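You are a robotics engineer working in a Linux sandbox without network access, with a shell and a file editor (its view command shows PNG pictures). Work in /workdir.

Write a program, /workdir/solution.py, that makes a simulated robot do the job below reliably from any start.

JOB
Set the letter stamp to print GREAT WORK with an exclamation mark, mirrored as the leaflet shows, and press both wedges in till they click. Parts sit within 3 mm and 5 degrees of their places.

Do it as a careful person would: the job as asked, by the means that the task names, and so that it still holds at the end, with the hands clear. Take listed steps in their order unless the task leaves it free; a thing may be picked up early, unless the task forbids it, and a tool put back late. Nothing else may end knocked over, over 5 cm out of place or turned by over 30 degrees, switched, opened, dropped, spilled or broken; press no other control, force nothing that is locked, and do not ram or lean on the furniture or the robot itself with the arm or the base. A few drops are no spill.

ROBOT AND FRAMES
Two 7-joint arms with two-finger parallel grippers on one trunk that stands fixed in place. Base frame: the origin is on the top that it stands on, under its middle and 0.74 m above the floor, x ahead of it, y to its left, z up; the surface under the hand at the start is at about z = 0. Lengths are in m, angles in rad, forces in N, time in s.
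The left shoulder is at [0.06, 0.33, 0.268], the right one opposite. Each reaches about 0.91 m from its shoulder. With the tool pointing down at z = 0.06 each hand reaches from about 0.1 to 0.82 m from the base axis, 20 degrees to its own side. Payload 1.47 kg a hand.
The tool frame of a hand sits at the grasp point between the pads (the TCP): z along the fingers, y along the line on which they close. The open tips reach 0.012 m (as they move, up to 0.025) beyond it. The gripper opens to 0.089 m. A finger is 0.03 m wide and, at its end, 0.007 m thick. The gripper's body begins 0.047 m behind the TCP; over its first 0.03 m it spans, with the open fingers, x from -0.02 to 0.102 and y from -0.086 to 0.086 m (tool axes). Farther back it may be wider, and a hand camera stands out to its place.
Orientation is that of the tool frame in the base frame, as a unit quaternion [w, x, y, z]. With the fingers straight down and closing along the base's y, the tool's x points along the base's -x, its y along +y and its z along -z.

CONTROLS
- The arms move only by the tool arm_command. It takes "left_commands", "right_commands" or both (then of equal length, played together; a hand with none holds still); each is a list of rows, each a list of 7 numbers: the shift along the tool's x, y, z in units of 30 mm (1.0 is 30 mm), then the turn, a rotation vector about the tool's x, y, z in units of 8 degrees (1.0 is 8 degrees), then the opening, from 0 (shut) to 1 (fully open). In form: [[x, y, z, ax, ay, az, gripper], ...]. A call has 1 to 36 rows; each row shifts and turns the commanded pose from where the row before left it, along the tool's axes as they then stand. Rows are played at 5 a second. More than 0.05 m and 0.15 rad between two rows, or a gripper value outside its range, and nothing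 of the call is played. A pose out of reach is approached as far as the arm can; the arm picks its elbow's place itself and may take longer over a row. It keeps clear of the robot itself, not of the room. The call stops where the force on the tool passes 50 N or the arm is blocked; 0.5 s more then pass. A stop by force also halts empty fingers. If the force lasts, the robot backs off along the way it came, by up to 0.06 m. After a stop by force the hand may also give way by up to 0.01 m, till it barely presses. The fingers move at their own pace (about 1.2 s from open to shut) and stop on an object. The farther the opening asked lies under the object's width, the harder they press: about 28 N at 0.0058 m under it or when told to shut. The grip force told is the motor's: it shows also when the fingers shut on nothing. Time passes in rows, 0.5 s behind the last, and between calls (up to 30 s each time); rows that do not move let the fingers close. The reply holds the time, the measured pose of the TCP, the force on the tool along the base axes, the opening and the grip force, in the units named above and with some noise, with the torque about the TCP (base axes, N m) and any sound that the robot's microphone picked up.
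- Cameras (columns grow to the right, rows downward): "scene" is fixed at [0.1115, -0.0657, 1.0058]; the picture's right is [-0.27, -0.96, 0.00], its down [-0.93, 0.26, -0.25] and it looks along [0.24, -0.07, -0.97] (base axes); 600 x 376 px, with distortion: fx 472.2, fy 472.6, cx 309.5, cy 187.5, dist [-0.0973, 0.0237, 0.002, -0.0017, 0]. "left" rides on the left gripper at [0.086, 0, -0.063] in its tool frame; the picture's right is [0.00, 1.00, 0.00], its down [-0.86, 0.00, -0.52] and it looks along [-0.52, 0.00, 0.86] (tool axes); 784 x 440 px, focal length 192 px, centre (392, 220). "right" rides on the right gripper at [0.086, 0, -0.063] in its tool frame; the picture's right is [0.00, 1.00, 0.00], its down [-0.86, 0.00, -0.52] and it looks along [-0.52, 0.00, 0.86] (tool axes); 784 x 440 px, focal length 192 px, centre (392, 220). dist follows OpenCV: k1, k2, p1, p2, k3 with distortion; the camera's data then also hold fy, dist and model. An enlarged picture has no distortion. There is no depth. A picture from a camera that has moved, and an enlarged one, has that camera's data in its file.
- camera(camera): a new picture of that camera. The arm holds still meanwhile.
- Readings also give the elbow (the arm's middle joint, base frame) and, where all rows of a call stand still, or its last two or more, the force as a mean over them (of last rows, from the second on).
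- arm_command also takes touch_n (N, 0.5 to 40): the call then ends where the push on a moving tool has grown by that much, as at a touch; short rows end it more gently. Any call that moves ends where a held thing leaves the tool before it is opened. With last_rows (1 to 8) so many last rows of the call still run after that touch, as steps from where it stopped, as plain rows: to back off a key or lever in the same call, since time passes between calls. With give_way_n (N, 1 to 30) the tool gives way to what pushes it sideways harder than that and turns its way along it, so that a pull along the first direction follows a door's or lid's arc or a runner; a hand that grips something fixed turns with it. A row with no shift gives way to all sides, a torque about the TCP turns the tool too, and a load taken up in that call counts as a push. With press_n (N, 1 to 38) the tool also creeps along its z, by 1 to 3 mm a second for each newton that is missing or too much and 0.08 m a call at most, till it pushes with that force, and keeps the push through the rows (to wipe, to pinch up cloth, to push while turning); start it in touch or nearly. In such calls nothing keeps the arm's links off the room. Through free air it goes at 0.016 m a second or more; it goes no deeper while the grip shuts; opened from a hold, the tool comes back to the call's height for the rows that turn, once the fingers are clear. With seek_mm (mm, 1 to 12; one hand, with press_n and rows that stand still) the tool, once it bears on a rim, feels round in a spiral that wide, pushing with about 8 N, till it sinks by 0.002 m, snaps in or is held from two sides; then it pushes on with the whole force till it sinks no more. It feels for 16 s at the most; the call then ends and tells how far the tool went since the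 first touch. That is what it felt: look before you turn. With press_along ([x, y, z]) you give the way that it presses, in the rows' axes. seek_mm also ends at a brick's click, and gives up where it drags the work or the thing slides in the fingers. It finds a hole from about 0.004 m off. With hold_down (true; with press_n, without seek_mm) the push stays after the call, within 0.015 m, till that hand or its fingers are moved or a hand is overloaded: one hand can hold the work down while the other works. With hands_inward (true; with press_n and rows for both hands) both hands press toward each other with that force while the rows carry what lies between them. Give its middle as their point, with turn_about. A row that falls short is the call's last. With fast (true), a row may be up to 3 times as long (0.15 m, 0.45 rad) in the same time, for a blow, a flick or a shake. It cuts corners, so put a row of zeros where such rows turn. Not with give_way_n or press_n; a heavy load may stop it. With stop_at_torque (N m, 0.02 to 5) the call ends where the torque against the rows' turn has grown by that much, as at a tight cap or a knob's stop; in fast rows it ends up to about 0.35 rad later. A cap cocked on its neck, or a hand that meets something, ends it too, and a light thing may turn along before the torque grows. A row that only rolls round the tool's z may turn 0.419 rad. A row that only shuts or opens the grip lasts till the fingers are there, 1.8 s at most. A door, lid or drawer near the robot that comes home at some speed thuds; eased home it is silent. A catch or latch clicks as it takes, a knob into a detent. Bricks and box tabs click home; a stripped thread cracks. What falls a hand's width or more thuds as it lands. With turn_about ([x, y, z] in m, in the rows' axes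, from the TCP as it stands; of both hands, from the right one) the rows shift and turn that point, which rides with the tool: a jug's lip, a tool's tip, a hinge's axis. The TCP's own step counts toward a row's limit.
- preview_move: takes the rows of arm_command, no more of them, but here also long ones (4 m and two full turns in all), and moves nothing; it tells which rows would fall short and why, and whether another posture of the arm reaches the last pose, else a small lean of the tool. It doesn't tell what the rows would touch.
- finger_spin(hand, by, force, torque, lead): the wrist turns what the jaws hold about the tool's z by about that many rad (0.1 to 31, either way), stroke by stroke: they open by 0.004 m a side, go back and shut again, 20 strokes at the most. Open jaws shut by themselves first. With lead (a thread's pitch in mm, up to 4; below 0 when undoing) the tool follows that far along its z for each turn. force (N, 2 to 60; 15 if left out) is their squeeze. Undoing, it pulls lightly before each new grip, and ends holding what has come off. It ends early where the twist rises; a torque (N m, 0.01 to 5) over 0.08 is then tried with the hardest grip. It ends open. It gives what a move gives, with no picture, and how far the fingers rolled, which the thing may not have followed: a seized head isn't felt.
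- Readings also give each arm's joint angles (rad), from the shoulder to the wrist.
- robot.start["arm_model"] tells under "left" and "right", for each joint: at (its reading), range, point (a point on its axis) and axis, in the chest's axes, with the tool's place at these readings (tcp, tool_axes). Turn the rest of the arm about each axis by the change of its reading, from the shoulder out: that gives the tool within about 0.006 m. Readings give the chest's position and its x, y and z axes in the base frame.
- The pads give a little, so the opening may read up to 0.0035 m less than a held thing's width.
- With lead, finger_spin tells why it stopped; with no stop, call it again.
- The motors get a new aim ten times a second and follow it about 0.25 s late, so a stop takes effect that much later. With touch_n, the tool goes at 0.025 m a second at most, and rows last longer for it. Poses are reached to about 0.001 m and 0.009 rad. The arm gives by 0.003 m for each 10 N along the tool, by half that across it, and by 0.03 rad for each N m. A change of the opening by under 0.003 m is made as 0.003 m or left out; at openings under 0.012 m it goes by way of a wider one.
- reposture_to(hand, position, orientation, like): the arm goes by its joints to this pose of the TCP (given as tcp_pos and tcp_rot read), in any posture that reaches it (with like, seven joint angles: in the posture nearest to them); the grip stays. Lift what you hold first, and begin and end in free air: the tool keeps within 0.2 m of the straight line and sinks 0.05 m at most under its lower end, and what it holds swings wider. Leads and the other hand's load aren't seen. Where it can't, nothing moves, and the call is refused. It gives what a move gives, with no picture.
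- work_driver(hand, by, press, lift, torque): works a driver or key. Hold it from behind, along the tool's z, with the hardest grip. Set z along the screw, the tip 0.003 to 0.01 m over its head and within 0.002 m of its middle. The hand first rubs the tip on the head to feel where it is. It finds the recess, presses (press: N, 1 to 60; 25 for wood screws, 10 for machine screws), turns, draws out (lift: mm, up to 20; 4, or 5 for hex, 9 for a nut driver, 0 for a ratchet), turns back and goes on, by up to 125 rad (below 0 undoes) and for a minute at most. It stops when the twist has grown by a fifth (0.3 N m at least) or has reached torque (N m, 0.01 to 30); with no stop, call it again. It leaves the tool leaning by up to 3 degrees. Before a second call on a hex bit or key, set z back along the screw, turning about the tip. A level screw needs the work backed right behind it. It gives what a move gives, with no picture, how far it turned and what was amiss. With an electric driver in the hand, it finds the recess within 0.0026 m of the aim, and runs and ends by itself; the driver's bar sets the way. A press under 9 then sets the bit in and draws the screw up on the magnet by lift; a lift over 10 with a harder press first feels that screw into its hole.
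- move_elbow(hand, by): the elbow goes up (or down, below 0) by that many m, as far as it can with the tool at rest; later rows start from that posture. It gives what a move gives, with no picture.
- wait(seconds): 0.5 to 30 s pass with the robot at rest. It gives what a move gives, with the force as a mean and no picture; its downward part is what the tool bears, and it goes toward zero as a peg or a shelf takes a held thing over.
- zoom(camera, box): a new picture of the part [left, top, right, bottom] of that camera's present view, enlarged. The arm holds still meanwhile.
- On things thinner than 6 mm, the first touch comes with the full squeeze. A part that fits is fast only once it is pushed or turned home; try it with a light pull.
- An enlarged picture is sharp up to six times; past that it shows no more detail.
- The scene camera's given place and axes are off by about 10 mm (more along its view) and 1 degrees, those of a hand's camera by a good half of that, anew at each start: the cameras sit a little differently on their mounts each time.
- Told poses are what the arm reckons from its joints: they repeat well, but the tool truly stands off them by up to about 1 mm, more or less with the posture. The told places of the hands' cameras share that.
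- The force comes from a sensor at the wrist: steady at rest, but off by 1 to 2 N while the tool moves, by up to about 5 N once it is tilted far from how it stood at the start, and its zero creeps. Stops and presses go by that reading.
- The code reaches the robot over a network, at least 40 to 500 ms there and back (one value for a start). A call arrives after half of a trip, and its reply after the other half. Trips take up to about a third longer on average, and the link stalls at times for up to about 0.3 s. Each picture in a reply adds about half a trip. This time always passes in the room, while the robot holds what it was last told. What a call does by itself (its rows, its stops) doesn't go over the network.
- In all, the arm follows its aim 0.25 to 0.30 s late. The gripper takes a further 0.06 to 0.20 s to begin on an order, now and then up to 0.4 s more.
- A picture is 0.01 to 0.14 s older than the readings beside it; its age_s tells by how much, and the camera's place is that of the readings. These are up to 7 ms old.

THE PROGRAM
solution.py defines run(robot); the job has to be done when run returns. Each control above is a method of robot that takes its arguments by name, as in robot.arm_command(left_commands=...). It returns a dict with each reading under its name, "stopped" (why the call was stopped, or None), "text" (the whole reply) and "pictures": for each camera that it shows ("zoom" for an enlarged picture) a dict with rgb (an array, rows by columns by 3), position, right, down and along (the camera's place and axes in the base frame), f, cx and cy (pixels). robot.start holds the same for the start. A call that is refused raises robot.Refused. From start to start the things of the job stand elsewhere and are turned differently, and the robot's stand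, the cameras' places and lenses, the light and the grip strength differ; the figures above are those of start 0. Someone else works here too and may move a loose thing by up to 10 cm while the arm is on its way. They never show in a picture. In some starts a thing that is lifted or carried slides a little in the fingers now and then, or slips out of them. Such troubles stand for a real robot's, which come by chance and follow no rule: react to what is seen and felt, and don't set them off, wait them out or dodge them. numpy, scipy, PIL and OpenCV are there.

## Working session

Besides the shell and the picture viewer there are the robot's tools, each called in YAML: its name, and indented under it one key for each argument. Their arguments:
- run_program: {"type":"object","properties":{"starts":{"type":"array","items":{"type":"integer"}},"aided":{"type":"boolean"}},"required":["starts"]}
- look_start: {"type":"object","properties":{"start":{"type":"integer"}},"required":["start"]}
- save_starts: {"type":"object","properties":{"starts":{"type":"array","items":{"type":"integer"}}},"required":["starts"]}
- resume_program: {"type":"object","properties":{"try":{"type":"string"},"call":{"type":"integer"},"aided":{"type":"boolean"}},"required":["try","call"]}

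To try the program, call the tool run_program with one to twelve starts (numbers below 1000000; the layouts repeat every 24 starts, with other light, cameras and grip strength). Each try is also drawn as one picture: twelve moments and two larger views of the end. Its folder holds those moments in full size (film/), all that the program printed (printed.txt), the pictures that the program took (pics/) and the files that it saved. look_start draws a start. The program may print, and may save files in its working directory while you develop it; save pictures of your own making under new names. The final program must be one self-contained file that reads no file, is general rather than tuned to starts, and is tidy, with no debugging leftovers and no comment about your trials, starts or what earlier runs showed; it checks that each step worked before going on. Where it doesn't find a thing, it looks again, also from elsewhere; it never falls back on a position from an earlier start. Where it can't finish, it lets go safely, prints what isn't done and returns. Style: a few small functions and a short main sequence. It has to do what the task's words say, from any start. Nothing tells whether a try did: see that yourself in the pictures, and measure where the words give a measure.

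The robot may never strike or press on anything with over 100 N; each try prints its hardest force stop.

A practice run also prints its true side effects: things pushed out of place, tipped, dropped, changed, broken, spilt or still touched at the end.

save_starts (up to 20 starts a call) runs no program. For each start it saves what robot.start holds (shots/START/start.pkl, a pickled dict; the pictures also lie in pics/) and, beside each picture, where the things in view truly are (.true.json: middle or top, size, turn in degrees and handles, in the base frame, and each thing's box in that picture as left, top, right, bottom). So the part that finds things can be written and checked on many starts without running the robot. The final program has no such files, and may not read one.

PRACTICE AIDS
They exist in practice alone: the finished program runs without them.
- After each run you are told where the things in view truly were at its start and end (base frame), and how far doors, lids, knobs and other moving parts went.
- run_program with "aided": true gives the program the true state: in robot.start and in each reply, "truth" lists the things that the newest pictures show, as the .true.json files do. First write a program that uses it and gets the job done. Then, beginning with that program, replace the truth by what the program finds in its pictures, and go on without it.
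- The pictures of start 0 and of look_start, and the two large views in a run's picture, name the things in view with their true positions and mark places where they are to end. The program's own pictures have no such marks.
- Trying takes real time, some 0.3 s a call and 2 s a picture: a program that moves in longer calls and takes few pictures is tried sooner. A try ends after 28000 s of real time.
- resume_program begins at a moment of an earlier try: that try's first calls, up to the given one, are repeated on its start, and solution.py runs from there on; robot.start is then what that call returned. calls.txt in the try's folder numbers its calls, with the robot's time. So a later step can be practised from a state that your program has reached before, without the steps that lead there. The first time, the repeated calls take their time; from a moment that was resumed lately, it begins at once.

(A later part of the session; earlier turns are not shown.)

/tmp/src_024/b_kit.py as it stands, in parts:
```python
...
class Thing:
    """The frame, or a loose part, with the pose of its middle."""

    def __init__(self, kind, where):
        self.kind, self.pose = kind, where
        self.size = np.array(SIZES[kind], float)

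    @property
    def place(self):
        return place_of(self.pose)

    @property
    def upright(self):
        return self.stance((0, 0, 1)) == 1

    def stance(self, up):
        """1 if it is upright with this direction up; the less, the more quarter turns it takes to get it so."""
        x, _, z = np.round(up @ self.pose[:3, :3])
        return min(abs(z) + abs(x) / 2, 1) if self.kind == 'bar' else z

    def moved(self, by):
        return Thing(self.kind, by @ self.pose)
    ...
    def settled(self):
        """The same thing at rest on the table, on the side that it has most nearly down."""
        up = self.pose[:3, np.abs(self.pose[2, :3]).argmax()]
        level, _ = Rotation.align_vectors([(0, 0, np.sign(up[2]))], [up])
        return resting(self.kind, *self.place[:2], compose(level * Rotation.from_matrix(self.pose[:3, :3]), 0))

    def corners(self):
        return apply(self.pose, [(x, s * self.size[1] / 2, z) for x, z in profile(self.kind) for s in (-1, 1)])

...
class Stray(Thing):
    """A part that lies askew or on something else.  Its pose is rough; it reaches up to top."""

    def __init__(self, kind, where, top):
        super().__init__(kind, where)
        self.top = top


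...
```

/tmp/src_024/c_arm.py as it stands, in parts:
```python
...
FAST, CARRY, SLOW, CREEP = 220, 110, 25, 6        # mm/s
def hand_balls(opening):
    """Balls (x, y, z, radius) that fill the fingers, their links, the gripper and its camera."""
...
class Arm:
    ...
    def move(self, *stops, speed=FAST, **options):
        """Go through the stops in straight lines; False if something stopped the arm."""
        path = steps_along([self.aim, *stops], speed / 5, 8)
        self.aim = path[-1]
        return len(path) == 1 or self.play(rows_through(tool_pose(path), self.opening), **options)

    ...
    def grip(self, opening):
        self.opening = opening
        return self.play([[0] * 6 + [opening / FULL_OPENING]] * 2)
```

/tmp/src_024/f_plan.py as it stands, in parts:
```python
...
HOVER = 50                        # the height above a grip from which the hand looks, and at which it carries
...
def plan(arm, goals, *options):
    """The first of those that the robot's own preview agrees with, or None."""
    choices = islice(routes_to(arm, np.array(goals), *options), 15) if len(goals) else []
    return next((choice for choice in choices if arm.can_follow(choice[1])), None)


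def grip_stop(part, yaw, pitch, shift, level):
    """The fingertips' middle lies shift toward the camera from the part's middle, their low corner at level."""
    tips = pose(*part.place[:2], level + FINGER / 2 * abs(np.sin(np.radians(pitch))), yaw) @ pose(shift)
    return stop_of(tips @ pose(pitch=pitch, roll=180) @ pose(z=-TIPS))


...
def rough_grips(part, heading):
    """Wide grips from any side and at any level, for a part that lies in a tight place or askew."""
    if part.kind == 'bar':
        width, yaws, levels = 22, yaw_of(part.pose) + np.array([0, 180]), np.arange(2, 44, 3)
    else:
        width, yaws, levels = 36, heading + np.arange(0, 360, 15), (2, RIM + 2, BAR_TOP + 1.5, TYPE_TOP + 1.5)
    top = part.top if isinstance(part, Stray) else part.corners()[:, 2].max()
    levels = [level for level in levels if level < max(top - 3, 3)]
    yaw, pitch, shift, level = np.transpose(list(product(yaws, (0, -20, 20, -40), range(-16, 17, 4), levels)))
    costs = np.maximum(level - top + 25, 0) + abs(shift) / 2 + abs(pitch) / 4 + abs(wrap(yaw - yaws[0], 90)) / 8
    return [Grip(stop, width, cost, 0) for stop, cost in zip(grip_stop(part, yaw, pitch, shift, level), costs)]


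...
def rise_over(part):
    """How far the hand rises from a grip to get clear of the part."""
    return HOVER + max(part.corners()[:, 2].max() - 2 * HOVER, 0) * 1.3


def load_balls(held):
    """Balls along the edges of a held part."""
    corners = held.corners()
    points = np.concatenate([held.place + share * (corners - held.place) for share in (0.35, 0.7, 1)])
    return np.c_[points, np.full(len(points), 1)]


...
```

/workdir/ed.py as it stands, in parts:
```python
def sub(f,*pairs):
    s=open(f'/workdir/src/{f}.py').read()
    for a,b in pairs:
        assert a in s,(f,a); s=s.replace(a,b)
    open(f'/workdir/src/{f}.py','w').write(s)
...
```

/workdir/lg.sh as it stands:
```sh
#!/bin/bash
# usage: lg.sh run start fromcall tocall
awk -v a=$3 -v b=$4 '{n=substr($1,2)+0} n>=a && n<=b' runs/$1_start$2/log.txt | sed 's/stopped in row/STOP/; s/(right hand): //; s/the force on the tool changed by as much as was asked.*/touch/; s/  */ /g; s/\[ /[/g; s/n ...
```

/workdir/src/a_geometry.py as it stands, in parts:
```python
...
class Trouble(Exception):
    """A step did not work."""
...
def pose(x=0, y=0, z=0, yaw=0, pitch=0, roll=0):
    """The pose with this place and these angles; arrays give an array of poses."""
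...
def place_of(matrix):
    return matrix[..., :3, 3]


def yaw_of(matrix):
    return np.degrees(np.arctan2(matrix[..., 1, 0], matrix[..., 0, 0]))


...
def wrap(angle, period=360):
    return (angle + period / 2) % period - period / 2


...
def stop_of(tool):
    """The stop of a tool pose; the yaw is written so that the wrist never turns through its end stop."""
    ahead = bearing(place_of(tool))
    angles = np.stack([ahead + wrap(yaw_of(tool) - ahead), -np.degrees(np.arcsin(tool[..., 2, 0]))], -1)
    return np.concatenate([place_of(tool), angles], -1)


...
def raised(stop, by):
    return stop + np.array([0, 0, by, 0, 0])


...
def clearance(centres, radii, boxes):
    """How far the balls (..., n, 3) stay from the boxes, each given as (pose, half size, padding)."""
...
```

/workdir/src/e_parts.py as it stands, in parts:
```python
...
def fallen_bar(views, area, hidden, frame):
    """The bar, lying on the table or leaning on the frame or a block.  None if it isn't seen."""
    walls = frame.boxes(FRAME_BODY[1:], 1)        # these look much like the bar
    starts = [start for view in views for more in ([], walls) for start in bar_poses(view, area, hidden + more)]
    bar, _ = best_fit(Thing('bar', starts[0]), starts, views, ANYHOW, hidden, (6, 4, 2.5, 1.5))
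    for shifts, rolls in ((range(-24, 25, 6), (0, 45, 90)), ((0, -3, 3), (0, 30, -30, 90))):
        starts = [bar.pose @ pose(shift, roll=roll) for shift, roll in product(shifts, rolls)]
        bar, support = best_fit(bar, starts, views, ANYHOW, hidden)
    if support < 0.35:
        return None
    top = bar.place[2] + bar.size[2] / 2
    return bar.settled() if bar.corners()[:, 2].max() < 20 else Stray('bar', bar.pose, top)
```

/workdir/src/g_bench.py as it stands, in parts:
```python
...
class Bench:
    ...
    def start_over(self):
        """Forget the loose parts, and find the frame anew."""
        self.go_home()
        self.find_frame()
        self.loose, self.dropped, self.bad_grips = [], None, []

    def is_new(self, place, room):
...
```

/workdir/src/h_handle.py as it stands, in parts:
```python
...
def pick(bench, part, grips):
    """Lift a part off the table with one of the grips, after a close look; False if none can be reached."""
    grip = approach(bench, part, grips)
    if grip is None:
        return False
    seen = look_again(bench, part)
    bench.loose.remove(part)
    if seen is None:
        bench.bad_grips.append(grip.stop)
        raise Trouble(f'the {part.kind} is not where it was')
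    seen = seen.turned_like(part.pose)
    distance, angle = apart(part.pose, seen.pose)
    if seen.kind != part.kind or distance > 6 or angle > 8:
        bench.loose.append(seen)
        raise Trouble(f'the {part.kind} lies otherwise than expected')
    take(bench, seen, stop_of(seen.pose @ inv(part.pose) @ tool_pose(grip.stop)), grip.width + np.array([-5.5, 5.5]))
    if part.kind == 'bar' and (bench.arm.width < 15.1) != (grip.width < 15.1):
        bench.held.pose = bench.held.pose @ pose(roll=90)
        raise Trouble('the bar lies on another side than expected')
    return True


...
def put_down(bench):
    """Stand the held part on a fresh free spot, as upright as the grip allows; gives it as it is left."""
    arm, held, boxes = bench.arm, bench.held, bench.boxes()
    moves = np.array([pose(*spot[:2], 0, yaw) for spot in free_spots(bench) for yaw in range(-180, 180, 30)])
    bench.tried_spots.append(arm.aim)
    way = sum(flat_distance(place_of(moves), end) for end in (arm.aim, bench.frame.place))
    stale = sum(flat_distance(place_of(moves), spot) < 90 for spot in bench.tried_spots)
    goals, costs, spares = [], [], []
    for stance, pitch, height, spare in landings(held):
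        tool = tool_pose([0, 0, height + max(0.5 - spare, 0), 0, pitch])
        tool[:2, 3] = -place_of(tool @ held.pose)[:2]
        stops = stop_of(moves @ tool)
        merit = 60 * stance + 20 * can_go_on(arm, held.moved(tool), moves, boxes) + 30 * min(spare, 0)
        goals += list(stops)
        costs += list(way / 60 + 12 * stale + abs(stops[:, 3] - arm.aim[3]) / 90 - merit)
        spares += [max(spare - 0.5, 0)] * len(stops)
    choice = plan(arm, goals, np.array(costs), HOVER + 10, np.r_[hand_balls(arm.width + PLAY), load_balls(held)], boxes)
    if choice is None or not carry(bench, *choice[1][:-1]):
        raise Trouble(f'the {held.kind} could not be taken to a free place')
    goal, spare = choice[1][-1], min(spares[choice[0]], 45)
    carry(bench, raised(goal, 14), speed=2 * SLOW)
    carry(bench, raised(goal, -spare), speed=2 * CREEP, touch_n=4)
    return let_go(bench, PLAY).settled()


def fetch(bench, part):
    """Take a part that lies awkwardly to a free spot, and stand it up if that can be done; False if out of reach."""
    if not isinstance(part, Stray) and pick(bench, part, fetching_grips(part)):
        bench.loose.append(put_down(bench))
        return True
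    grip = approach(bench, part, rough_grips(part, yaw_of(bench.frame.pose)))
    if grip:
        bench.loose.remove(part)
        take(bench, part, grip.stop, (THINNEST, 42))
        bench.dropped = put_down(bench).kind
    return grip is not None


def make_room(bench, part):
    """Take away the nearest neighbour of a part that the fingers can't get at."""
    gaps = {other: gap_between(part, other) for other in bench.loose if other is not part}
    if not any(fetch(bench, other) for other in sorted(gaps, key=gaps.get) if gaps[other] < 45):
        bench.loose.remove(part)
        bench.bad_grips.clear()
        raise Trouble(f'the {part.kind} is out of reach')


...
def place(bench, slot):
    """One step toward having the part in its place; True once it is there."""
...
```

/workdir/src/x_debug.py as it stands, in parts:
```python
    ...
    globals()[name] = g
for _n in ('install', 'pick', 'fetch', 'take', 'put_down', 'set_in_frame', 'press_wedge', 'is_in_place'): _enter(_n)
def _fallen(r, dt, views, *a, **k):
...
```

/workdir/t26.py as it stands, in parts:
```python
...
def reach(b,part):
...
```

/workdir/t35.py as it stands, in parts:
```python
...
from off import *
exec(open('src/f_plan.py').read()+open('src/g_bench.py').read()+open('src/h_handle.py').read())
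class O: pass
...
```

```bash
cd /workdir && ./lg.sh 033 116 48 115 200 | grep -v '  zoom\|repo' | head -80
```

```text
[48 t80] arm_ 1 [402.7 -18.4 60. -101.45 0.15] w29.7 F [0.2 0.2 -0.2] M [-0.03 0.04 0.01] 
[49 t82] arm_ 7 {'touch_n': 8} [402.5 -18.4 27.6 -101.28 0.15] w29.7 F [0.2 0. -0.1] M [0. 0.03 0.01] 
[50 t84] arm_ 2 [402.4 -18.5 27.5 -101.28 0.15] w15.9 F [0.3 0. 0.2] M [-0.01 0.05 0.02] 
[51 t85] arm_ 3 [402.2 -18.8 77.3 -101.45 0.13] w15.9 F [0. 0. -0.6] M [-0.01 0. 0.01] 
[51 t85] >> set_in_frame bar
[52 t85] plan 2 0.1s [284.69 -59.97 39.69 89.62 0.15] [363.26 -32.41]
[53 t89] arm_ 19 [309.4 -51.4 77.8 50.16 -0.1 ] w28.4 F [-0.2 0.3 0.2] M [-0.05 -0.02 0.01] 
[54 t90] arm_ 2 [309.4 -51.4 77.8 50.05 -0.1 ] w34.3 F [0. 0.4 0.4] M [-0.06 0. 0.01] 
[55 t92] arm_ 2 [309.4 -51.4 77.8 50.05 -0.1 ] w0.0 F [-0.1 0.3 0.3] M [-0.05 -0.01 0.01] 
[55 t92] SLIP bar [309.24 -51.35 77.73 49.83 0.11] [-8.64 24.66 66.56]
[55 t92] TROUBLE in set_in_frame (test) the bar was let fall
[56 t92] plan 24 0.1s [309.19 -79.14 145.75 -90. -0. ] [309.22 -60.62]
[57 t97] arm_ 19 [309. -78.7 145.9 -89.84 0. ] w0.0 F [0.4 0.3 0.5] M [-0.05 0.07 0.01] 
[59 t97] plan 24 0.1s [337.03 -51.41 145.73 0. -0. ] [318.47 -69.9 ]
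[60 t100] arm_ 13 [336.9 -51.8 145.8 -0.11 0.11] w0.0 F [0. -0.1 0.3] M [0. 0. 0.01] 
[62 t100] plan 24 0.1s [309.3 -23.58 145.72 90. -0. ] [327.79 -42.14]
[63 t104] arm_ 13 [309.2 -24.3 146.1 90.08 -0.08] w0.0 F [0.1 0.2 0.2] M [-0.02 0.02 0.01] 
[65 t104] plan 24 0.1s [281.9 -46.5 145.74 170. -0. ] [300.17 -31.22]
[66 t107] arm_ 13 [281.9 -47.2 146. 170.02 -0.12] w0.0 F [0.3 0. 0.1] M [-0.02 0.05 0.01] 
[67 t107] oblong bar [246. -62. 18.9 -90. 0. 0. ] 0.047
[67 t107] oblong bar [338.66 -66.68 18.9 -156. 0. 0. ] 0.035
[67 t107] oblong bar [289.21 -54.46 18.9 -162. 0. 0. ] 0.055
[67 t107] oblong bar [348.55 -41.52 18.9 -164. 0. 0. ] 0.044
[67 t107] oblong bar [336.16 -46.44 18.9 -148. 0. 0. ] 0.055
[67 t107] oblong bar [337.05 -47.39 18.9 -146. 0. 0. ] 0.049
[67 t107] oblong bar [233.08 -61.48 18.9 -84. 0. 0. ] 0.039
[67 t107] oblong bar [352.68 -48.66 18.9 -164. 0. 0. ] 0.017
[67 t107] best_fit bar 152 [343.51 -40.68 25.2 -160.21 -15.69 -5.81] moved [-14.04 101.52 18.3 -70.21 -15.69 -5.81] q0.55 TRUE line bar [344. -40. 27.] yaw 20.0 tilt 17
[67 t107] best_fit bar 27 [343.46 -40.68 25.36 -160.26 -15.75 -7.17] moved [24.09 -0.03 0.14 -0.05 -0.06 -1.38] q0.56 TRUE line bar [344. -40. 27.] yaw 20.0 tilt 17
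[67 t107] best_fit bar 12 [343.47 -40.65 25.36 -160.29 -15.72 -7.4 ] moved [-0.03 -0.02 0. -0.03 0.04 -0.23] q0.55 TRUE line bar [344. -40. 27.] yaw 20.0 tilt 17
[67 t107] FALLEN 15.4s 4 ('Stray', 'bar', ([343.47, -40.65, 25.36, -160.29, -15.72, -7.4 ]), np.float64(32.260192161811695)) TRUE line bar [344. -40. 27.] yaw 20.0 tilt 17
[68 t107] plan 1 0.0s [320. -150. 280. 150. -0.] [294.6 -81. ]
[69 t125] arm_ 7 [320.6 -150.6 280.8 150.34 -0.22] w0.0 F [-0.2 -0.3 0.6] M [0.03 -0.04 0. ] 
[70 t126] >> fetch bar
[71 t126] plan 720 0.2s [358.54 -35.25 29.9 199.71 -0. ] [332.85 -111.75]
[72 t129] arm_ 9 [358.1 -35.1 79.5 199.7 -0.07] w35.9 F [-0.1 -0.3 0.3] M [0.03 -0.01 0.01] 
[72 t129] >> take bar
[73 t129] arm_ 1 [358.5 -35.1 62. 199.58 -0.07] w35.9 F [0.5 0. 0.4] M [0.01 0.07 0.01] 
[74 t131] arm_ 7 {'touch_n': 8} [358.1 -35.2 29.9 199.58 -0.07] w35.9 F [0.1 0.1 0.4] M [-0.02 0.03 0.01] 
[75 t133] arm_ 2 [358. -35.3 29.7 199.58 0.04] w15.9 F [-0.2 0. 0.4] M [0. -0.03 0.01] 
[76 t134] arm_ 3 [358.3 -35.8 79.6 199.58 -0.07] w15.9 F [0. 0.1 -0.4] M [-0.01 -0.02 0. ] 
[76 t134] >> put_down
[77 t134] plan 456 0.2s [360. 53.75 55.58 90. -74.24] [359.02 -5.58]
[78 t139] arm_ 18 [359.8 53.6 116.3 89.47 -74.14] w15.9 F [-0.9 -0.3 0.1] M [-0.15 -0.05 -0.12] 
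[79 t141] arm_ 5 [360.4 53.6 69.8 89.47 -74.14] w15.9 F [-1.1 -0.2 0.3] M [-0.2 -0.05 -0.16] 
[80 t143] arm_ 20 {'touch_n': 4} [359.8 53.8 56. 89.76 -74.08] w15.9 F [-1. -0.2 1.1] M [-0.15 -0.05 -0.15] STOP 8 touch
[81 t144] arm_ 2 [359.8 53.8 56. 89.76 -74.08] w15.9 F [-0.8 -0.3 1. ] M [-0.12 -0.06 -0.14] 
[82 t145] arm_ 2 [359.8 53.8 56. 89.76 -74.08] w31.6 F [-1.2 -0.4 0.8] M [-0.12 -0.05 -0.16] 
[83 t147] arm_ 5 [359.5 53.8 156.7 89.36 -73.97] w31.6 F [-1.2 -0.3 1.1] M [-0.17 -0.06 -0.16] 
[83 t147] plan 24 0.3s None 
[84 t147] plan 24 0.1s [384.99 65.51 145.76 25. -0. ] [368.2 57.7]
[85 t151] arm_ 16 [384.9 65.8 145.9 25.07 -0.14] w31.6 F [0. 0.1 0.5] M [-0.02 0.01 0.01] 
[87 t151] plan 24 0.1s [359.82 81.57 145.74 90. -0. ] [376.6 70.86]
[88 t154] arm_ 10 [360.7 81.6 145.9 90.16 -0.16] w31.6 F [0.1 -0.1 0.3] M [0.01 0.02 0.01] 
[90 t154] plan 24 0.1s [332.47 58.64 145.73 170. -0. ] [350.7 73.93]
[91 t158] arm_ 13 [332.5 58.4 145.8 170.24 -0.14] w31.6 F [0. 0. 0.3] M [-0.01 0.02 0.01] 
[92 t158] oblong bar [353.79 -42.76 18.9 -84. 0. 0. ] 0.033
[92 t158] oblong bar [319.7 45.87 18.9 -162. 0. 0. ] 0.024
[92 t158] oblong bar [339.77 -32.96 18.9 -86. 0. 0. ] 0.044
[92 t158] oblong bar [347.05 -34.83 18.9 -80. 0. 0. ] 0.021
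[92 t158] oblong bar [326.62 -60.36 18.9 -98. 0. 0. ] 0.029
[92 t158] oblong bar [418.33 -28.4 18.9 -96. 0. 0. ] 0.023
[92 t158] best_fit bar 114 [405.03 -25.6 28.99 -96.87 -0.73 -0.17] moved [-20.44 61.42 22.09 -12.87 -0.73 -0.17] q0.23 TRUE letter r block [395. -118. 14.] yaw 78.0 tilt 0
[92 t158] best_fit bar 27 [404.21 -25.89 27.95 -97.77 -0.44 44.29] moved [24.37 -0.78 -1.05 -0.89 0.3 44.45] q0.23 TRUE letter r block [395. -118. 14.] yaw 78.0 tilt 0
[92 t158] best_fit bar 12 [404.37 -25.79 27.69 -97.46 -1.07 133.91] moved [-0.12 -0.07 -0.29 0.66 -0.24 89.62] q0.26 TRUE letter r block [395. -118. 14.] yaw 78.0 tilt 0
[92 t158] FALLEN 9.5s 3 None 
[93 t158] plan 1 0.0s [320. -150. 280. 149.73 -0. ] [328.31 -10.91]
[94 t169] arm_ 7 [320.4 -150.3 279.9 149.98 0.08] w31.6 F [0.2 0.1 0.3] M [-0.03 0.03 0.01] 
[103 t185] leaflet [461.43 -76.1 0. -93. 0. 0. ]
[103 t185] oblong bar [308.26 -14.06 6.9 -68. 0. 0. ] 0.049
[104 t185] plan 24 0.1s [284.7 -87.63 145.73 -90. -0. ] [314.84 -230.07]
[105 t191] arm_ 10 [284.9 -86.9 145.7 -90.16 -0.08] w31.6 F [0.2 0. 0.1] M [-0.01 0.03 0.01] 
[107 t191] plan 24 0.1s [312.46 -59.87 145.72 0. -0. ] [293.95 -78.38]
[108 t195] arm_ 13 [312.8 -59.8 145.5 0.11 -0. ] w31.6 F [-0.1 -0.1 0.1] M [0.01 -0.01 0.01] 
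[110 t195] plan 24 0.1s [284.69 -32.11 145.73 90. -0. ] [303.2 -50.62]
[111 t198] arm_ 13 [284.8 -32.1 145.4 89.92 -0. ] w31.6 F [-0.1 0. 0.4] M [0.01 -0.02 0. ] 
[113 t198] plan 24 0.1s [257.35 -55.06 145.73 170. -0. ] [275.57 -39.76]
[114 t202] arm_ 13 [257.3 -55.4 145.7 169.9 0.09] w31.6 F [0.1 0.2 0. ] M [-0.03 0.02 0.01] 
[115 t202] oblong bar [64.79 13.36 18.9 -34. 0. 0. ] 0.035
[115 t202] oblong bar [64.79 13.36 18.9 -34. 0. 0. ] 0.035
```

```bash
cd /workdir && ./lg.sh 033 97 48 100 200 | grep -v '  zoom\|repo' | head -60; cat runs/033_start97/printed.txt | head
```

```text
[48 t77] best_fit bar 35 [434.91 -102.9 6.9 -86.03 0. 0. ] moved [4.41 26.03 0. -0.03 0. 0. ] q0.53 TRUE line bar [434. -102. 7.] yaw 94.0 tilt 0
[48 t77] best_fit bar 35 [439.38 -169.95 6.9 -86.46 0. 0. ] moved [169.2 -0.18 0. -0.43 0. 0. ] q0.64 TRUE line bar [434. -102. 7.] yaw 94.0 tilt 0
[48 t77] best_fit bar 7 [434.9 -102.87 6.9 -86.05 0. 0. ] moved [2.97 -0. 0. -0.02 0. 0. ] q0.56 TRUE line bar [434. -102. 7.] yaw 94.0 tilt 0
[48 t77] best_fit bar 7 [439.4 -169.93 6.9 -86.4 0. 0. ] moved [2.98 0.02 0. 0.06 0. 0. ] q0.61 TRUE line bar [434. -102. 7.] yaw 94.0 tilt 0
[48 t77] >> take bar
[49 t79] arm_ 1 [435.1 -102.6 59.7 -85.87 -0. ] w29.7 F [-0.2 0. 0. ] M [0. -0.04 0. ] 
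[50 t81] arm_ 7 {'touch_n': 8} [435. -103. 27.4 -85.87 -0. ] w29.7 F [-0.1 0. -0.1] M [0.02 -0.02 0. ] 
[51 t83] arm_ 2 [434.9 -103. 27.4 -86.03 -0.01] w16.0 F [-0.2 -0.1 -0.2] M [0.04 -0.05 -0.01] 
[52 t84] arm_ 3 [435. -102.9 78.3 -86.03 -0.01] w16.0 F [-0.2 0. -0.7] M [0.02 -0.03 -0.01] 
[52 t84] >> set_in_frame bar
[53 t84] plan 2 0.1s [285.56 -159.92 39.36 89.39 -0.01] [385.12 -121.89]
[54 t85] arm_ 4 [409.9 -112.3 77.4 -56.82 -0.1 ] w28.3 F [0.3 0.4 0. ] M [-0.05 0.03 -0.01] 
[55 t87] arm_ 2 [409.9 -112.2 77.3 -56.82 -0.1 ] w34.4 F [0. 0.2 -0.1] M [-0.02 -0.01 -0.01] 
[56 t88] arm_ 2 [409.9 -112.2 77.3 -56.82 -0.1 ] w0.0 F [-0.1 0.1 -0.2] M [0. -0.03 -0.01] 
[56 t88] SLIP bar [410.01 -112.38 77.81 -56.81 -0. ] [-49.17 123.82 66.29]
[56 t88] TROUBLE in set_in_frame (test) the bar was let fall
[57 t88] plan 24 0.1s [410.05 -140.23 145.87 -90. -0. ] [410.02 -121.67]
[58 t90] arm_ 7 [409.6 -140.2 145.7 -90.16 0.08] w0.0 F [-0.3 0.1 -0.1] M [0.01 -0.05 -0.01] 
[60 t90] plan 24 0.1s [437.87 -112.46 145.88 -0. -0. ] [419.32 -130.98]
[61 t94] arm_ 13 [437.6 -112.1 145.7 -0.11 -0. ] w0.0 F [-0.2 -0.1 -0.1] M [0.03 -0.04 -0.01] 
[63 t94] plan 24 0.1s [409.98 -84.54 145.89 90. -0. ] [428.57 -103.15]
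[64 t97] arm_ 13 [410.1 -84.7 145.3 89.84 -0.08] w0.0 F [-0.1 -0.1 -0.2] M [0.03 -0.03 -0.01] 
[66 t97] plan 24 0.1s [382.57 -107.69 145.88 170. -0. ] [400.85 -92.25]
[67 t101] arm_ 13 [382.5 -108. 145.7 170.02 0.1 ] w0.0 F [0. 0.2 0. ] M [-0.01 -0.01 -0.01] 
[68 t101] oblong bar [262. -154. 18.9 -90. 0. 0. ] 0.080
[68 t101] oblong bar [443.42 -104. 18.9 -88. 0. 0. ] 0.064
[68 t101] oblong bar [450.95 -103.38 18.9 -86. 0. 0. ] 0.058
[68 t101] oblong bar [450.95 -103.38 18.9 -86. 0. 0. ] 0.058
[68 t101] oblong bar [444.13 -91.82 18.9 -86. 0. 0. ] 0.042
[68 t101] oblong bar [444.13 -91.82 18.9 -86. 0. 0. ] 0.042
[68 t101] oblong bar [333.04 -151.53 18.9 -84. 0. 0. ] 0.034
[68 t101] oblong bar [430. -232. 18.9 -90. 0. 0. ] 0.030
[68 t101] best_fit bar 152 [458.17 -109.98 28.56 -94.73 23.45 1.26] moved [-39. 205.9 21.66 -4.73 23.45 1.26] q0.32 TRUE line bar [444. -100. 8.] yaw 94.0 tilt 90
[68 t101] best_fit bar 27 [458.46 -109.71 27.57 -94.95 23.56 88.77] moved [24.13 0.24 -1.03 -0.21 0.1 87.61] q0.34 TRUE line bar [444. -100. 8.] yaw 94.0 tilt 90
[68 t101] best_fit bar 12 [458. -109.21 26.37 -94.5 22.44 88.86] moved [0.06 -1.29 0.48 1.12 0.4 -0.09] q0.33 TRUE line bar [444. -100. 8.] yaw 94.0 tilt 90
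[68 t101] FALLEN 15.5s 4 None 
[69 t101] plan 1 0.0s [320. -150. 280. 150. -0.] [361.71 -121.79]
[70 t118] arm_ 7 [320. -150.1 280.4 149.98 -0.08] w0.0 F [-0.2 0. -0.2] M [0.02 -0.04 -0.01] 
[79 t134] leaflet [466.54 -154.75 0. -89. 0. 0. ]
[79 t134] oblong bar [444.82 -101.8 6.9 -86. 0. 0. ] 0.074
[80 t140] >> pick bar
[80 t140] plan 2 0.0s None 
[80 t140] >> fetch bar
[80 t140] >> pick bar
[80 t140] plan 18 0.0s None 
[80 t140] plan 216 0.0s None 
[80 t140] >> fetch !
[80 t140] >> pick !
[81 t140] plan 36 0.3s [377.74 -17.79 26.9 32.32 -0. ] [339.25 -105.93]
[82 t143] arm_ 12 [377.4 -17.2 77. 32.41 0.25] w28.0 F [-0.3 0. -0.1] M [0.01 -0.05 -0.01] 
[83 t143] recognise [377.74 -17.79 12.5 ] ('!', ([377.09, -17.09, 12.5 , -57.48, 0. , 0. ])) TRUE exclamation mark block [375. -17. 14.] yaw -57.0 tilt 0
[83 t143] >> take !
[84 t145] arm_ 1 [377. -16.8 59.3 32.27 0.14] w28.0 F [0. 0.7 -0.4] M [-0.08 -0.02 0. ] 
[85 t147] arm_ 7 {'touch_n': 8} [376.7 -17.7 26.8 32.27 0.25] w28.0 F [-0.1 0.2 -0.1] M [-0.01 -0.03 0. ] 
[86 t148] arm_ 2 [376.6 -17.7 26.7 32.77 0.14] w14.8 F [-0.2 0.1 -0.2] M [0. -0.04 0. ] 
[87 t150] arm_ 3 [376.8 -17.7 76.7 32.77 0.14] w14.8 F [-0.1 0.2 -0.4] M [-0.01 -0.03 -0.01] 
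[87 t150] >> put_down
[88 t150] plan 528 0.1s [389.36 -128.42 26.7 30. 0.14] [381.18 -54.2 ]
[89 t152] arm_ 6 [388.8 -128.9 86.3 30.02 0.03] w14.8 F [-0.4 0.1 -0.3] M [-0.01 -0.06 -0.01] 
[90 t153] arm_ 5 [389.5 -128.7 40.5 30.13 0.03] w14.8 F [0. 0.3 -0.2] M [-0.03 -0.02 -0.01] 
Trying again: (test) the bar was let fall.
Trying again: the bar is out of reach.
Trying again: the bar is out of reach.
Trying again: the bar is out of reach.
Trying again: the bar is out of reach.
Trying again: the bar is out of reach.
Trying again: the bar is out of reach.
Trying again: the bar is out of reach.
Trying again: the bar is out of reach.
Trying again: the bar is out of reach.
```

```bash
cd /workdir && cp -r src /tmp/src_033 && cat ed.py && python3 - <<'E'
from ed import sub, between
sub('src/b_kit.py',
('''    @property
    def upright(self):
''','''    @property
    def top(self):
        return self.corners()[:, 2].max()

    @property
    def upright(self):
'''),
('''    """A part that lies askew or on something else.  Its pose is rough; it reaches up to top."""

''','''    """A part that lies askew or on something else.  Its pose is rough; it reaches up to top."""
    top = None

'''))
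sub('src/f_plan.py',
('''        width, yaws, levels = 22, yaw_of(part.pose) + np.array([0, 180]), np.arange(2, 44, 3)
''','''        width, yaws, levels = 22, yaw_of(part.pose) + np.array([0, 180]), part.top - np.arange(4, 14, 3)
'''),
('''    top = part.top if isinstance(part, Stray) else part.corners()[:, 2].max()
    levels = [level for level in levels if level < max(top - 3, 3)]
''','''    levels = [max(level, 2) for level in levels if level < max(part.top - 3, 3)]
'''),
('''np.maximum(level - top + 25, 0) + abs(shift) / 2 + abs(pitch) / 4 + abs(wrap(yaw - yaws[0], 90)) / 8''',
 '''np.maximum(level - part.top + 25, 0) + abs(shift) / 2 + abs(pitch) / 4 + abs(wrap(yaw - yaws[0], 90)) / 8'''),
('''max(part.corners()[:, 2].max() - 2 * HOVER, 0)''','''max(part.top - 2 * HOVER, 0)'''))
sub('src/e_parts.py',
('''    top = bar.place[2] + bar.size[2] / 2
    return bar.settled() if bar.corners()[:, 2].max() < 20 else Stray('bar', bar.pose, top)
''','''    return bar.settled() if bar.top < 20 else Stray('bar', bar.pose, bar.place[2] + bar.size[2] / 2)
'''))
sub('src/g_bench.py',
('''        """Forget the loose parts, and find the frame anew."""''',
 '''        """Find the frame anew, and forget the loose parts but for a bar that was stood on its end."""'''),
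('''        self.loose, self.dropped, self.bad_grips = [], None, []
''','''        self.loose, self.dropped, self.bad_grips = [part for part in self.loose if part.top > 100], None, []
'''))
sub('src/h_handle.py',
('''    goals, costs, spares = [], [], []
''','''    goals, costs, spares, frailty = [], [], [], 3 if held.kind == 'bar' else 30
'''),
('''+ 30 * min(spare, 0)''','''+ frailty * min(spare, 0)'''),
('''        bench.dropped = put_down(bench).kind
    return grip is not None
''','''        left = put_down(bench)
        if part.kind == 'bar':
            bench.loose.append(left)
        else:
            bench.dropped = part.kind
    return grip is not None


def drag(bench, part):
    """Draw a part a little way toward more room, with the shut fingertips on its top; False if out of reach."""
    arm, boxes = bench.arm, bench.boxes(but=part)
    yaw, pitch = np.transpose(list(product(range(0, 360, 30), (0, -20, -40))))
    choice = plan(arm, grip_stop(part, yaw, pitch, 12, part.top), -pitch / 4, HOVER, hand_balls(0), boxes)
    if choice is None or not (arm.grip(0) and arm.move(*choice[1][:-1])):
        return False
    pulls, edges = place_of(pose(yaw=np.arange(0, 360, 30)) @ pose(35)), load_balls(part)[:, :3]
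    room = sum(clearance(edges + share * pulls[:, None], 0, boxes) for share in (0.3, 1))
    if not arm.move(raised(choice[1][-1], -10), speed=2 * CREEP, touch_n=5):
        arm.move(arm.aim + np.r_[pulls[room.argmax()], 0, 0], speed=SLOW, press_n=6)
    arm.move(raised(arm.aim, HOVER), speed=CARRY)
    bench.dropped = part.kind
    return True
'''),
('''    """Take away the nearest neighbour of a part that the fingers can't get at."""
''','''    """Take away the nearest neighbour of a part that the fingers can't get at, else draw the part out."""
'''),
('''        bench.loose.remove(part)
        bench.bad_grips.clear()
        raise Trouble(f'the {part.kind} is out of reach')
''','''        bench.loose.remove(part)
        bench.bad_grips.clear()
        if not drag(bench, part):
            raise Trouble(f'the {part.kind} is out of reach')
'''))
E
grep -n "def top" -B2 -A3 src/b_kit.py; cat runs/033_start97/calls.txt | sed -n 50,58p | cut -c1-200
```

```text
def sub(f,*pairs):
    s=open(f'/workdir/src/{f}.py').read()
    for a,b in pairs:
        assert a in s,(f,a); s=s.replace(a,b)
    open(f'/workdir/src/{f}.py','w').write(s)
def between(f,a,b,new):
    s=open(f'/workdir/src/{f}.py').read(); i=s.index(a); j=s.index(b,i) if b else len(s)
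    open(f'/workdir/src/{f}.py','w').write(s[:i]+new+s[j:])
50 81.0 s arm_command
51 82.6 s arm_command
52 83.8 s arm_command
53 84.0 s preview_move
54 85.4 s arm_command
55 86.6 s arm_command
56 88.2 s arm_command
57 88.3 s preview_move
58 90.3 s arm_commandTraceback (most recent call last):
  File "<stdin>", line 2, in <module>
  File "/workdir/ed.py", line 2, in sub
    s=open(f'/workdir/src/{f}.py').read()
      ~~~~^^^^^^^^^^^^^^^^^^^^^^^^
FileNotFoundError: [Errno 2] No such file or directory: '/workdir/src/src/b_kit.py.py'
```

```bash
cd /workdir && python3 - <<'E'
from ed import sub, between
sub('b_kit',
('''    @property
    def upright(self):
''','''    @property
    def top(self):
        return self.corners()[:, 2].max()

    @property
    def upright(self):
'''),
('''    """A part that lies askew or on something else.  Its pose is rough; it reaches up to top."""

''','''    """A part that lies askew or on something else.  Its pose is rough; it reaches up to top."""
    top = None

'''))
sub('f_plan',
('''        width, yaws, levels = 22, yaw_of(part.pose) + np.array([0, 180]), np.arange(2, 44, 3)
''','''        width, yaws, levels = 22, yaw_of(part.pose) + np.array([0, 180]), part.top - np.arange(4, 14, 3)
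'''),
('''    top = part.top if isinstance(part, Stray) else part.corners()[:, 2].max()
    levels = [level for level in levels if level < max(top - 3, 3)]
''','''    levels = [max(level, 2) for level in levels if level < max(part.top - 3, 3)]
'''),
('''np.maximum(level - top + 25, 0) + abs(shift) / 2 + abs(pitch) / 4 + abs(wrap(yaw - yaws[0], 90)) / 8''',
 '''np.maximum(level - part.top + 25, 0) + abs(shift) / 2 + abs(pitch) / 4 + abs(wrap(yaw - yaws[0], 90)) / 8'''),
('''max(part.corners()[:, 2].max() - 2 * HOVER, 0)''','''max(part.top - 2 * HOVER, 0)'''))
sub('e_parts',
('''    top = bar.place[2] + bar.size[2] / 2
    return bar.settled() if bar.corners()[:, 2].max() < 20 else Stray('bar', bar.pose, top)
''','''    return bar.settled() if bar.top < 20 else Stray('bar', bar.pose, bar.place[2] + bar.size[2] / 2)
'''))
sub('g_bench',
('''        """Forget the loose parts, and find the frame anew."""''',
 '''        """Find the frame anew, and forget the loose parts but for a bar that was stood on its end."""'''),
('''        self.loose, self.dropped, self.bad_grips = [], None, []
''','''        self.loose, self.dropped, self.bad_grips = [part for part in self.loose if part.top > 100], None, []
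'''))
sub('h_handle',
('''    goals, costs, spares = [], [], []
''','''    goals, costs, spares, frailty = [], [], [], 3 if held.kind == 'bar' else 30
'''),
('''+ 30 * min(spare, 0)''','''+ frailty * min(spare, 0)'''),
('''        bench.dropped = put_down(bench).kind
    return grip is not None
''','''        left = put_down(bench)
        if part.kind == 'bar':
            bench.loose.append(left)
        else:
            bench.dropped = part.kind
    return grip is not None


def drag(bench, part):
    """Draw a part a little way toward more room, with the shut fingertips on its top; False if out of reach."""
    arm, boxes = bench.arm, bench.boxes(but=part)
    yaw, pitch = np.transpose(list(product(range(0, 360, 30), (0, -20, -40))))
    choice = plan(arm, grip_stop(part, yaw, pitch, 12, part.top), -pitch / 4, HOVER, hand_balls(0), boxes)
    if choice is None or not (arm.grip(0) and arm.move(*choice[1][:-1])):
        return False
    pulls, edges = place_of(pose(yaw=np.arange(0, 360, 30)) @ pose(35)), load_balls(part)[:, :3]
    room = sum(clearance(edges + share * pulls[:, None], 0, boxes) for share in (0.3, 1))
    if not arm.move(raised(choice[1][-1], -10), speed=2 * CREEP, touch_n=5):
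        arm.move(arm.aim + np.r_[pulls[room.argmax()], 0, 0], speed=SLOW, press_n=6)
    arm.move(raised(arm.aim, HOVER), speed=CARRY)
    bench.dropped = part.kind
    return True
'''),
('''    """Take away the nearest neighbour of a part that the fingers can't get at."""
''','''    """Take away the nearest neighbour of a part that the fingers can't get at, else draw the part out."""
'''),
('''        bench.loose.remove(part)
        bench.bad_grips.clear()
        raise Trouble(f'the {part.kind} is out of reach')
''','''        bench.loose.remove(part)
        bench.bad_grips.clear()
        if not drag(bench, part):
            raise Trouble(f'the {part.kind} is out of reach')
'''))
E
ls shots | tr '\n' ' '; sed -i "s/for _n in ('install', 'pick', 'fetch', 'take',/for _n in ('install', 'pick', 'fetch', 'drag', 'take',/" src/x_debug.py
```

```text
0 1 10 107 108 11 116 12 13 14 15 16 17 18 19 2 20 21 22 23 3 4 5 6 7 8 9 
```

save_starts:
  starts: [97]

```text
shots/97: start.pkl, pics/000_scene.true.json, pics/000_right.true.json, pics/000_left.true.json
```

```bash
cd /workdir && python3 - <<'E'
from ed import sub
sub('h_handle',('''speed=SLOW, press_n=6)
''','''speed=SLOW, press_n=6)
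        arm.aim = stop_of(arm.tool)
'''))
E
python3 mkres.py 97 0 bar 1 && ./mk.sh src/x_debug.py src/x_resume.py; sed -n 66,72p runs/033_start97/calls.txt
```

```text
1582 solution.py
66 97.5 s preview_move
67 100.7 s arm_command
68 100.8 s zoom
69 116.4 s preview_move
70 118.5 s arm_command
71 119.3 s reposture_to
72 123.2 s reposture_to
```

resume_program:
  try: "033_start97"
  call: 58
  aided: true

```text
start 97: the program ran to its end; ended at 384 s after 176 calls; force stops 0; side effects: none; picture: runs/035_start97/film.png
truly, at the start (base frame, m): line bar middle [0.434, -0.102, 0.007], turned 94.0 degrees; letter g block middle [0.37, -0.199, 0.014], turned 157.0 degrees; letter r block middle [0.193, -0.102, 0.014], turned -59.0 degrees; letter e block middle [0.399, -0.324, 0.014], turned 130.0 degrees; letter a block middle [0.298, -0.006, 0.014], turned -172.0 degrees; letter t block middle [0.184, -0.156, 0.014], turned -159.0 degrees; letter w block middle [0.129, 0.042, 0.014], turned -173.0 degrees; letter o block middle [0.276, 0.051, 0.014], turned 45.0 degrees; letter r block middle [0.463, -0.41, 0.014], turned -162.0 degrees; letter k block middle [0.305, -0.335, 0.014], turned -48.0 degrees; exclamation mark block middle [0.375, -0.017, 0.014], turned -57.0 degrees; locking wedge middle [0.049, 0.064, 0.007], turned -90.0 degrees; locking wedge middle [0.114, -0.163, 0.007], turned -111.0 degrees; letter stamp leaflet middle [0.561, -0.155, 0.133], turned -90.0 degrees; letter frame middle [0.285, -0.16, 0.012], turned -90.0 degrees; wooden grip middle [0.395, 0.255, 0.048], turned -90.0 degrees
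truly, at the end (base frame, m): 
Stopped: enough. Not set: G, R, E, A, T, W, O, R, K, !, wedge, wedge.
calls 176 t 383.6 real 822
```

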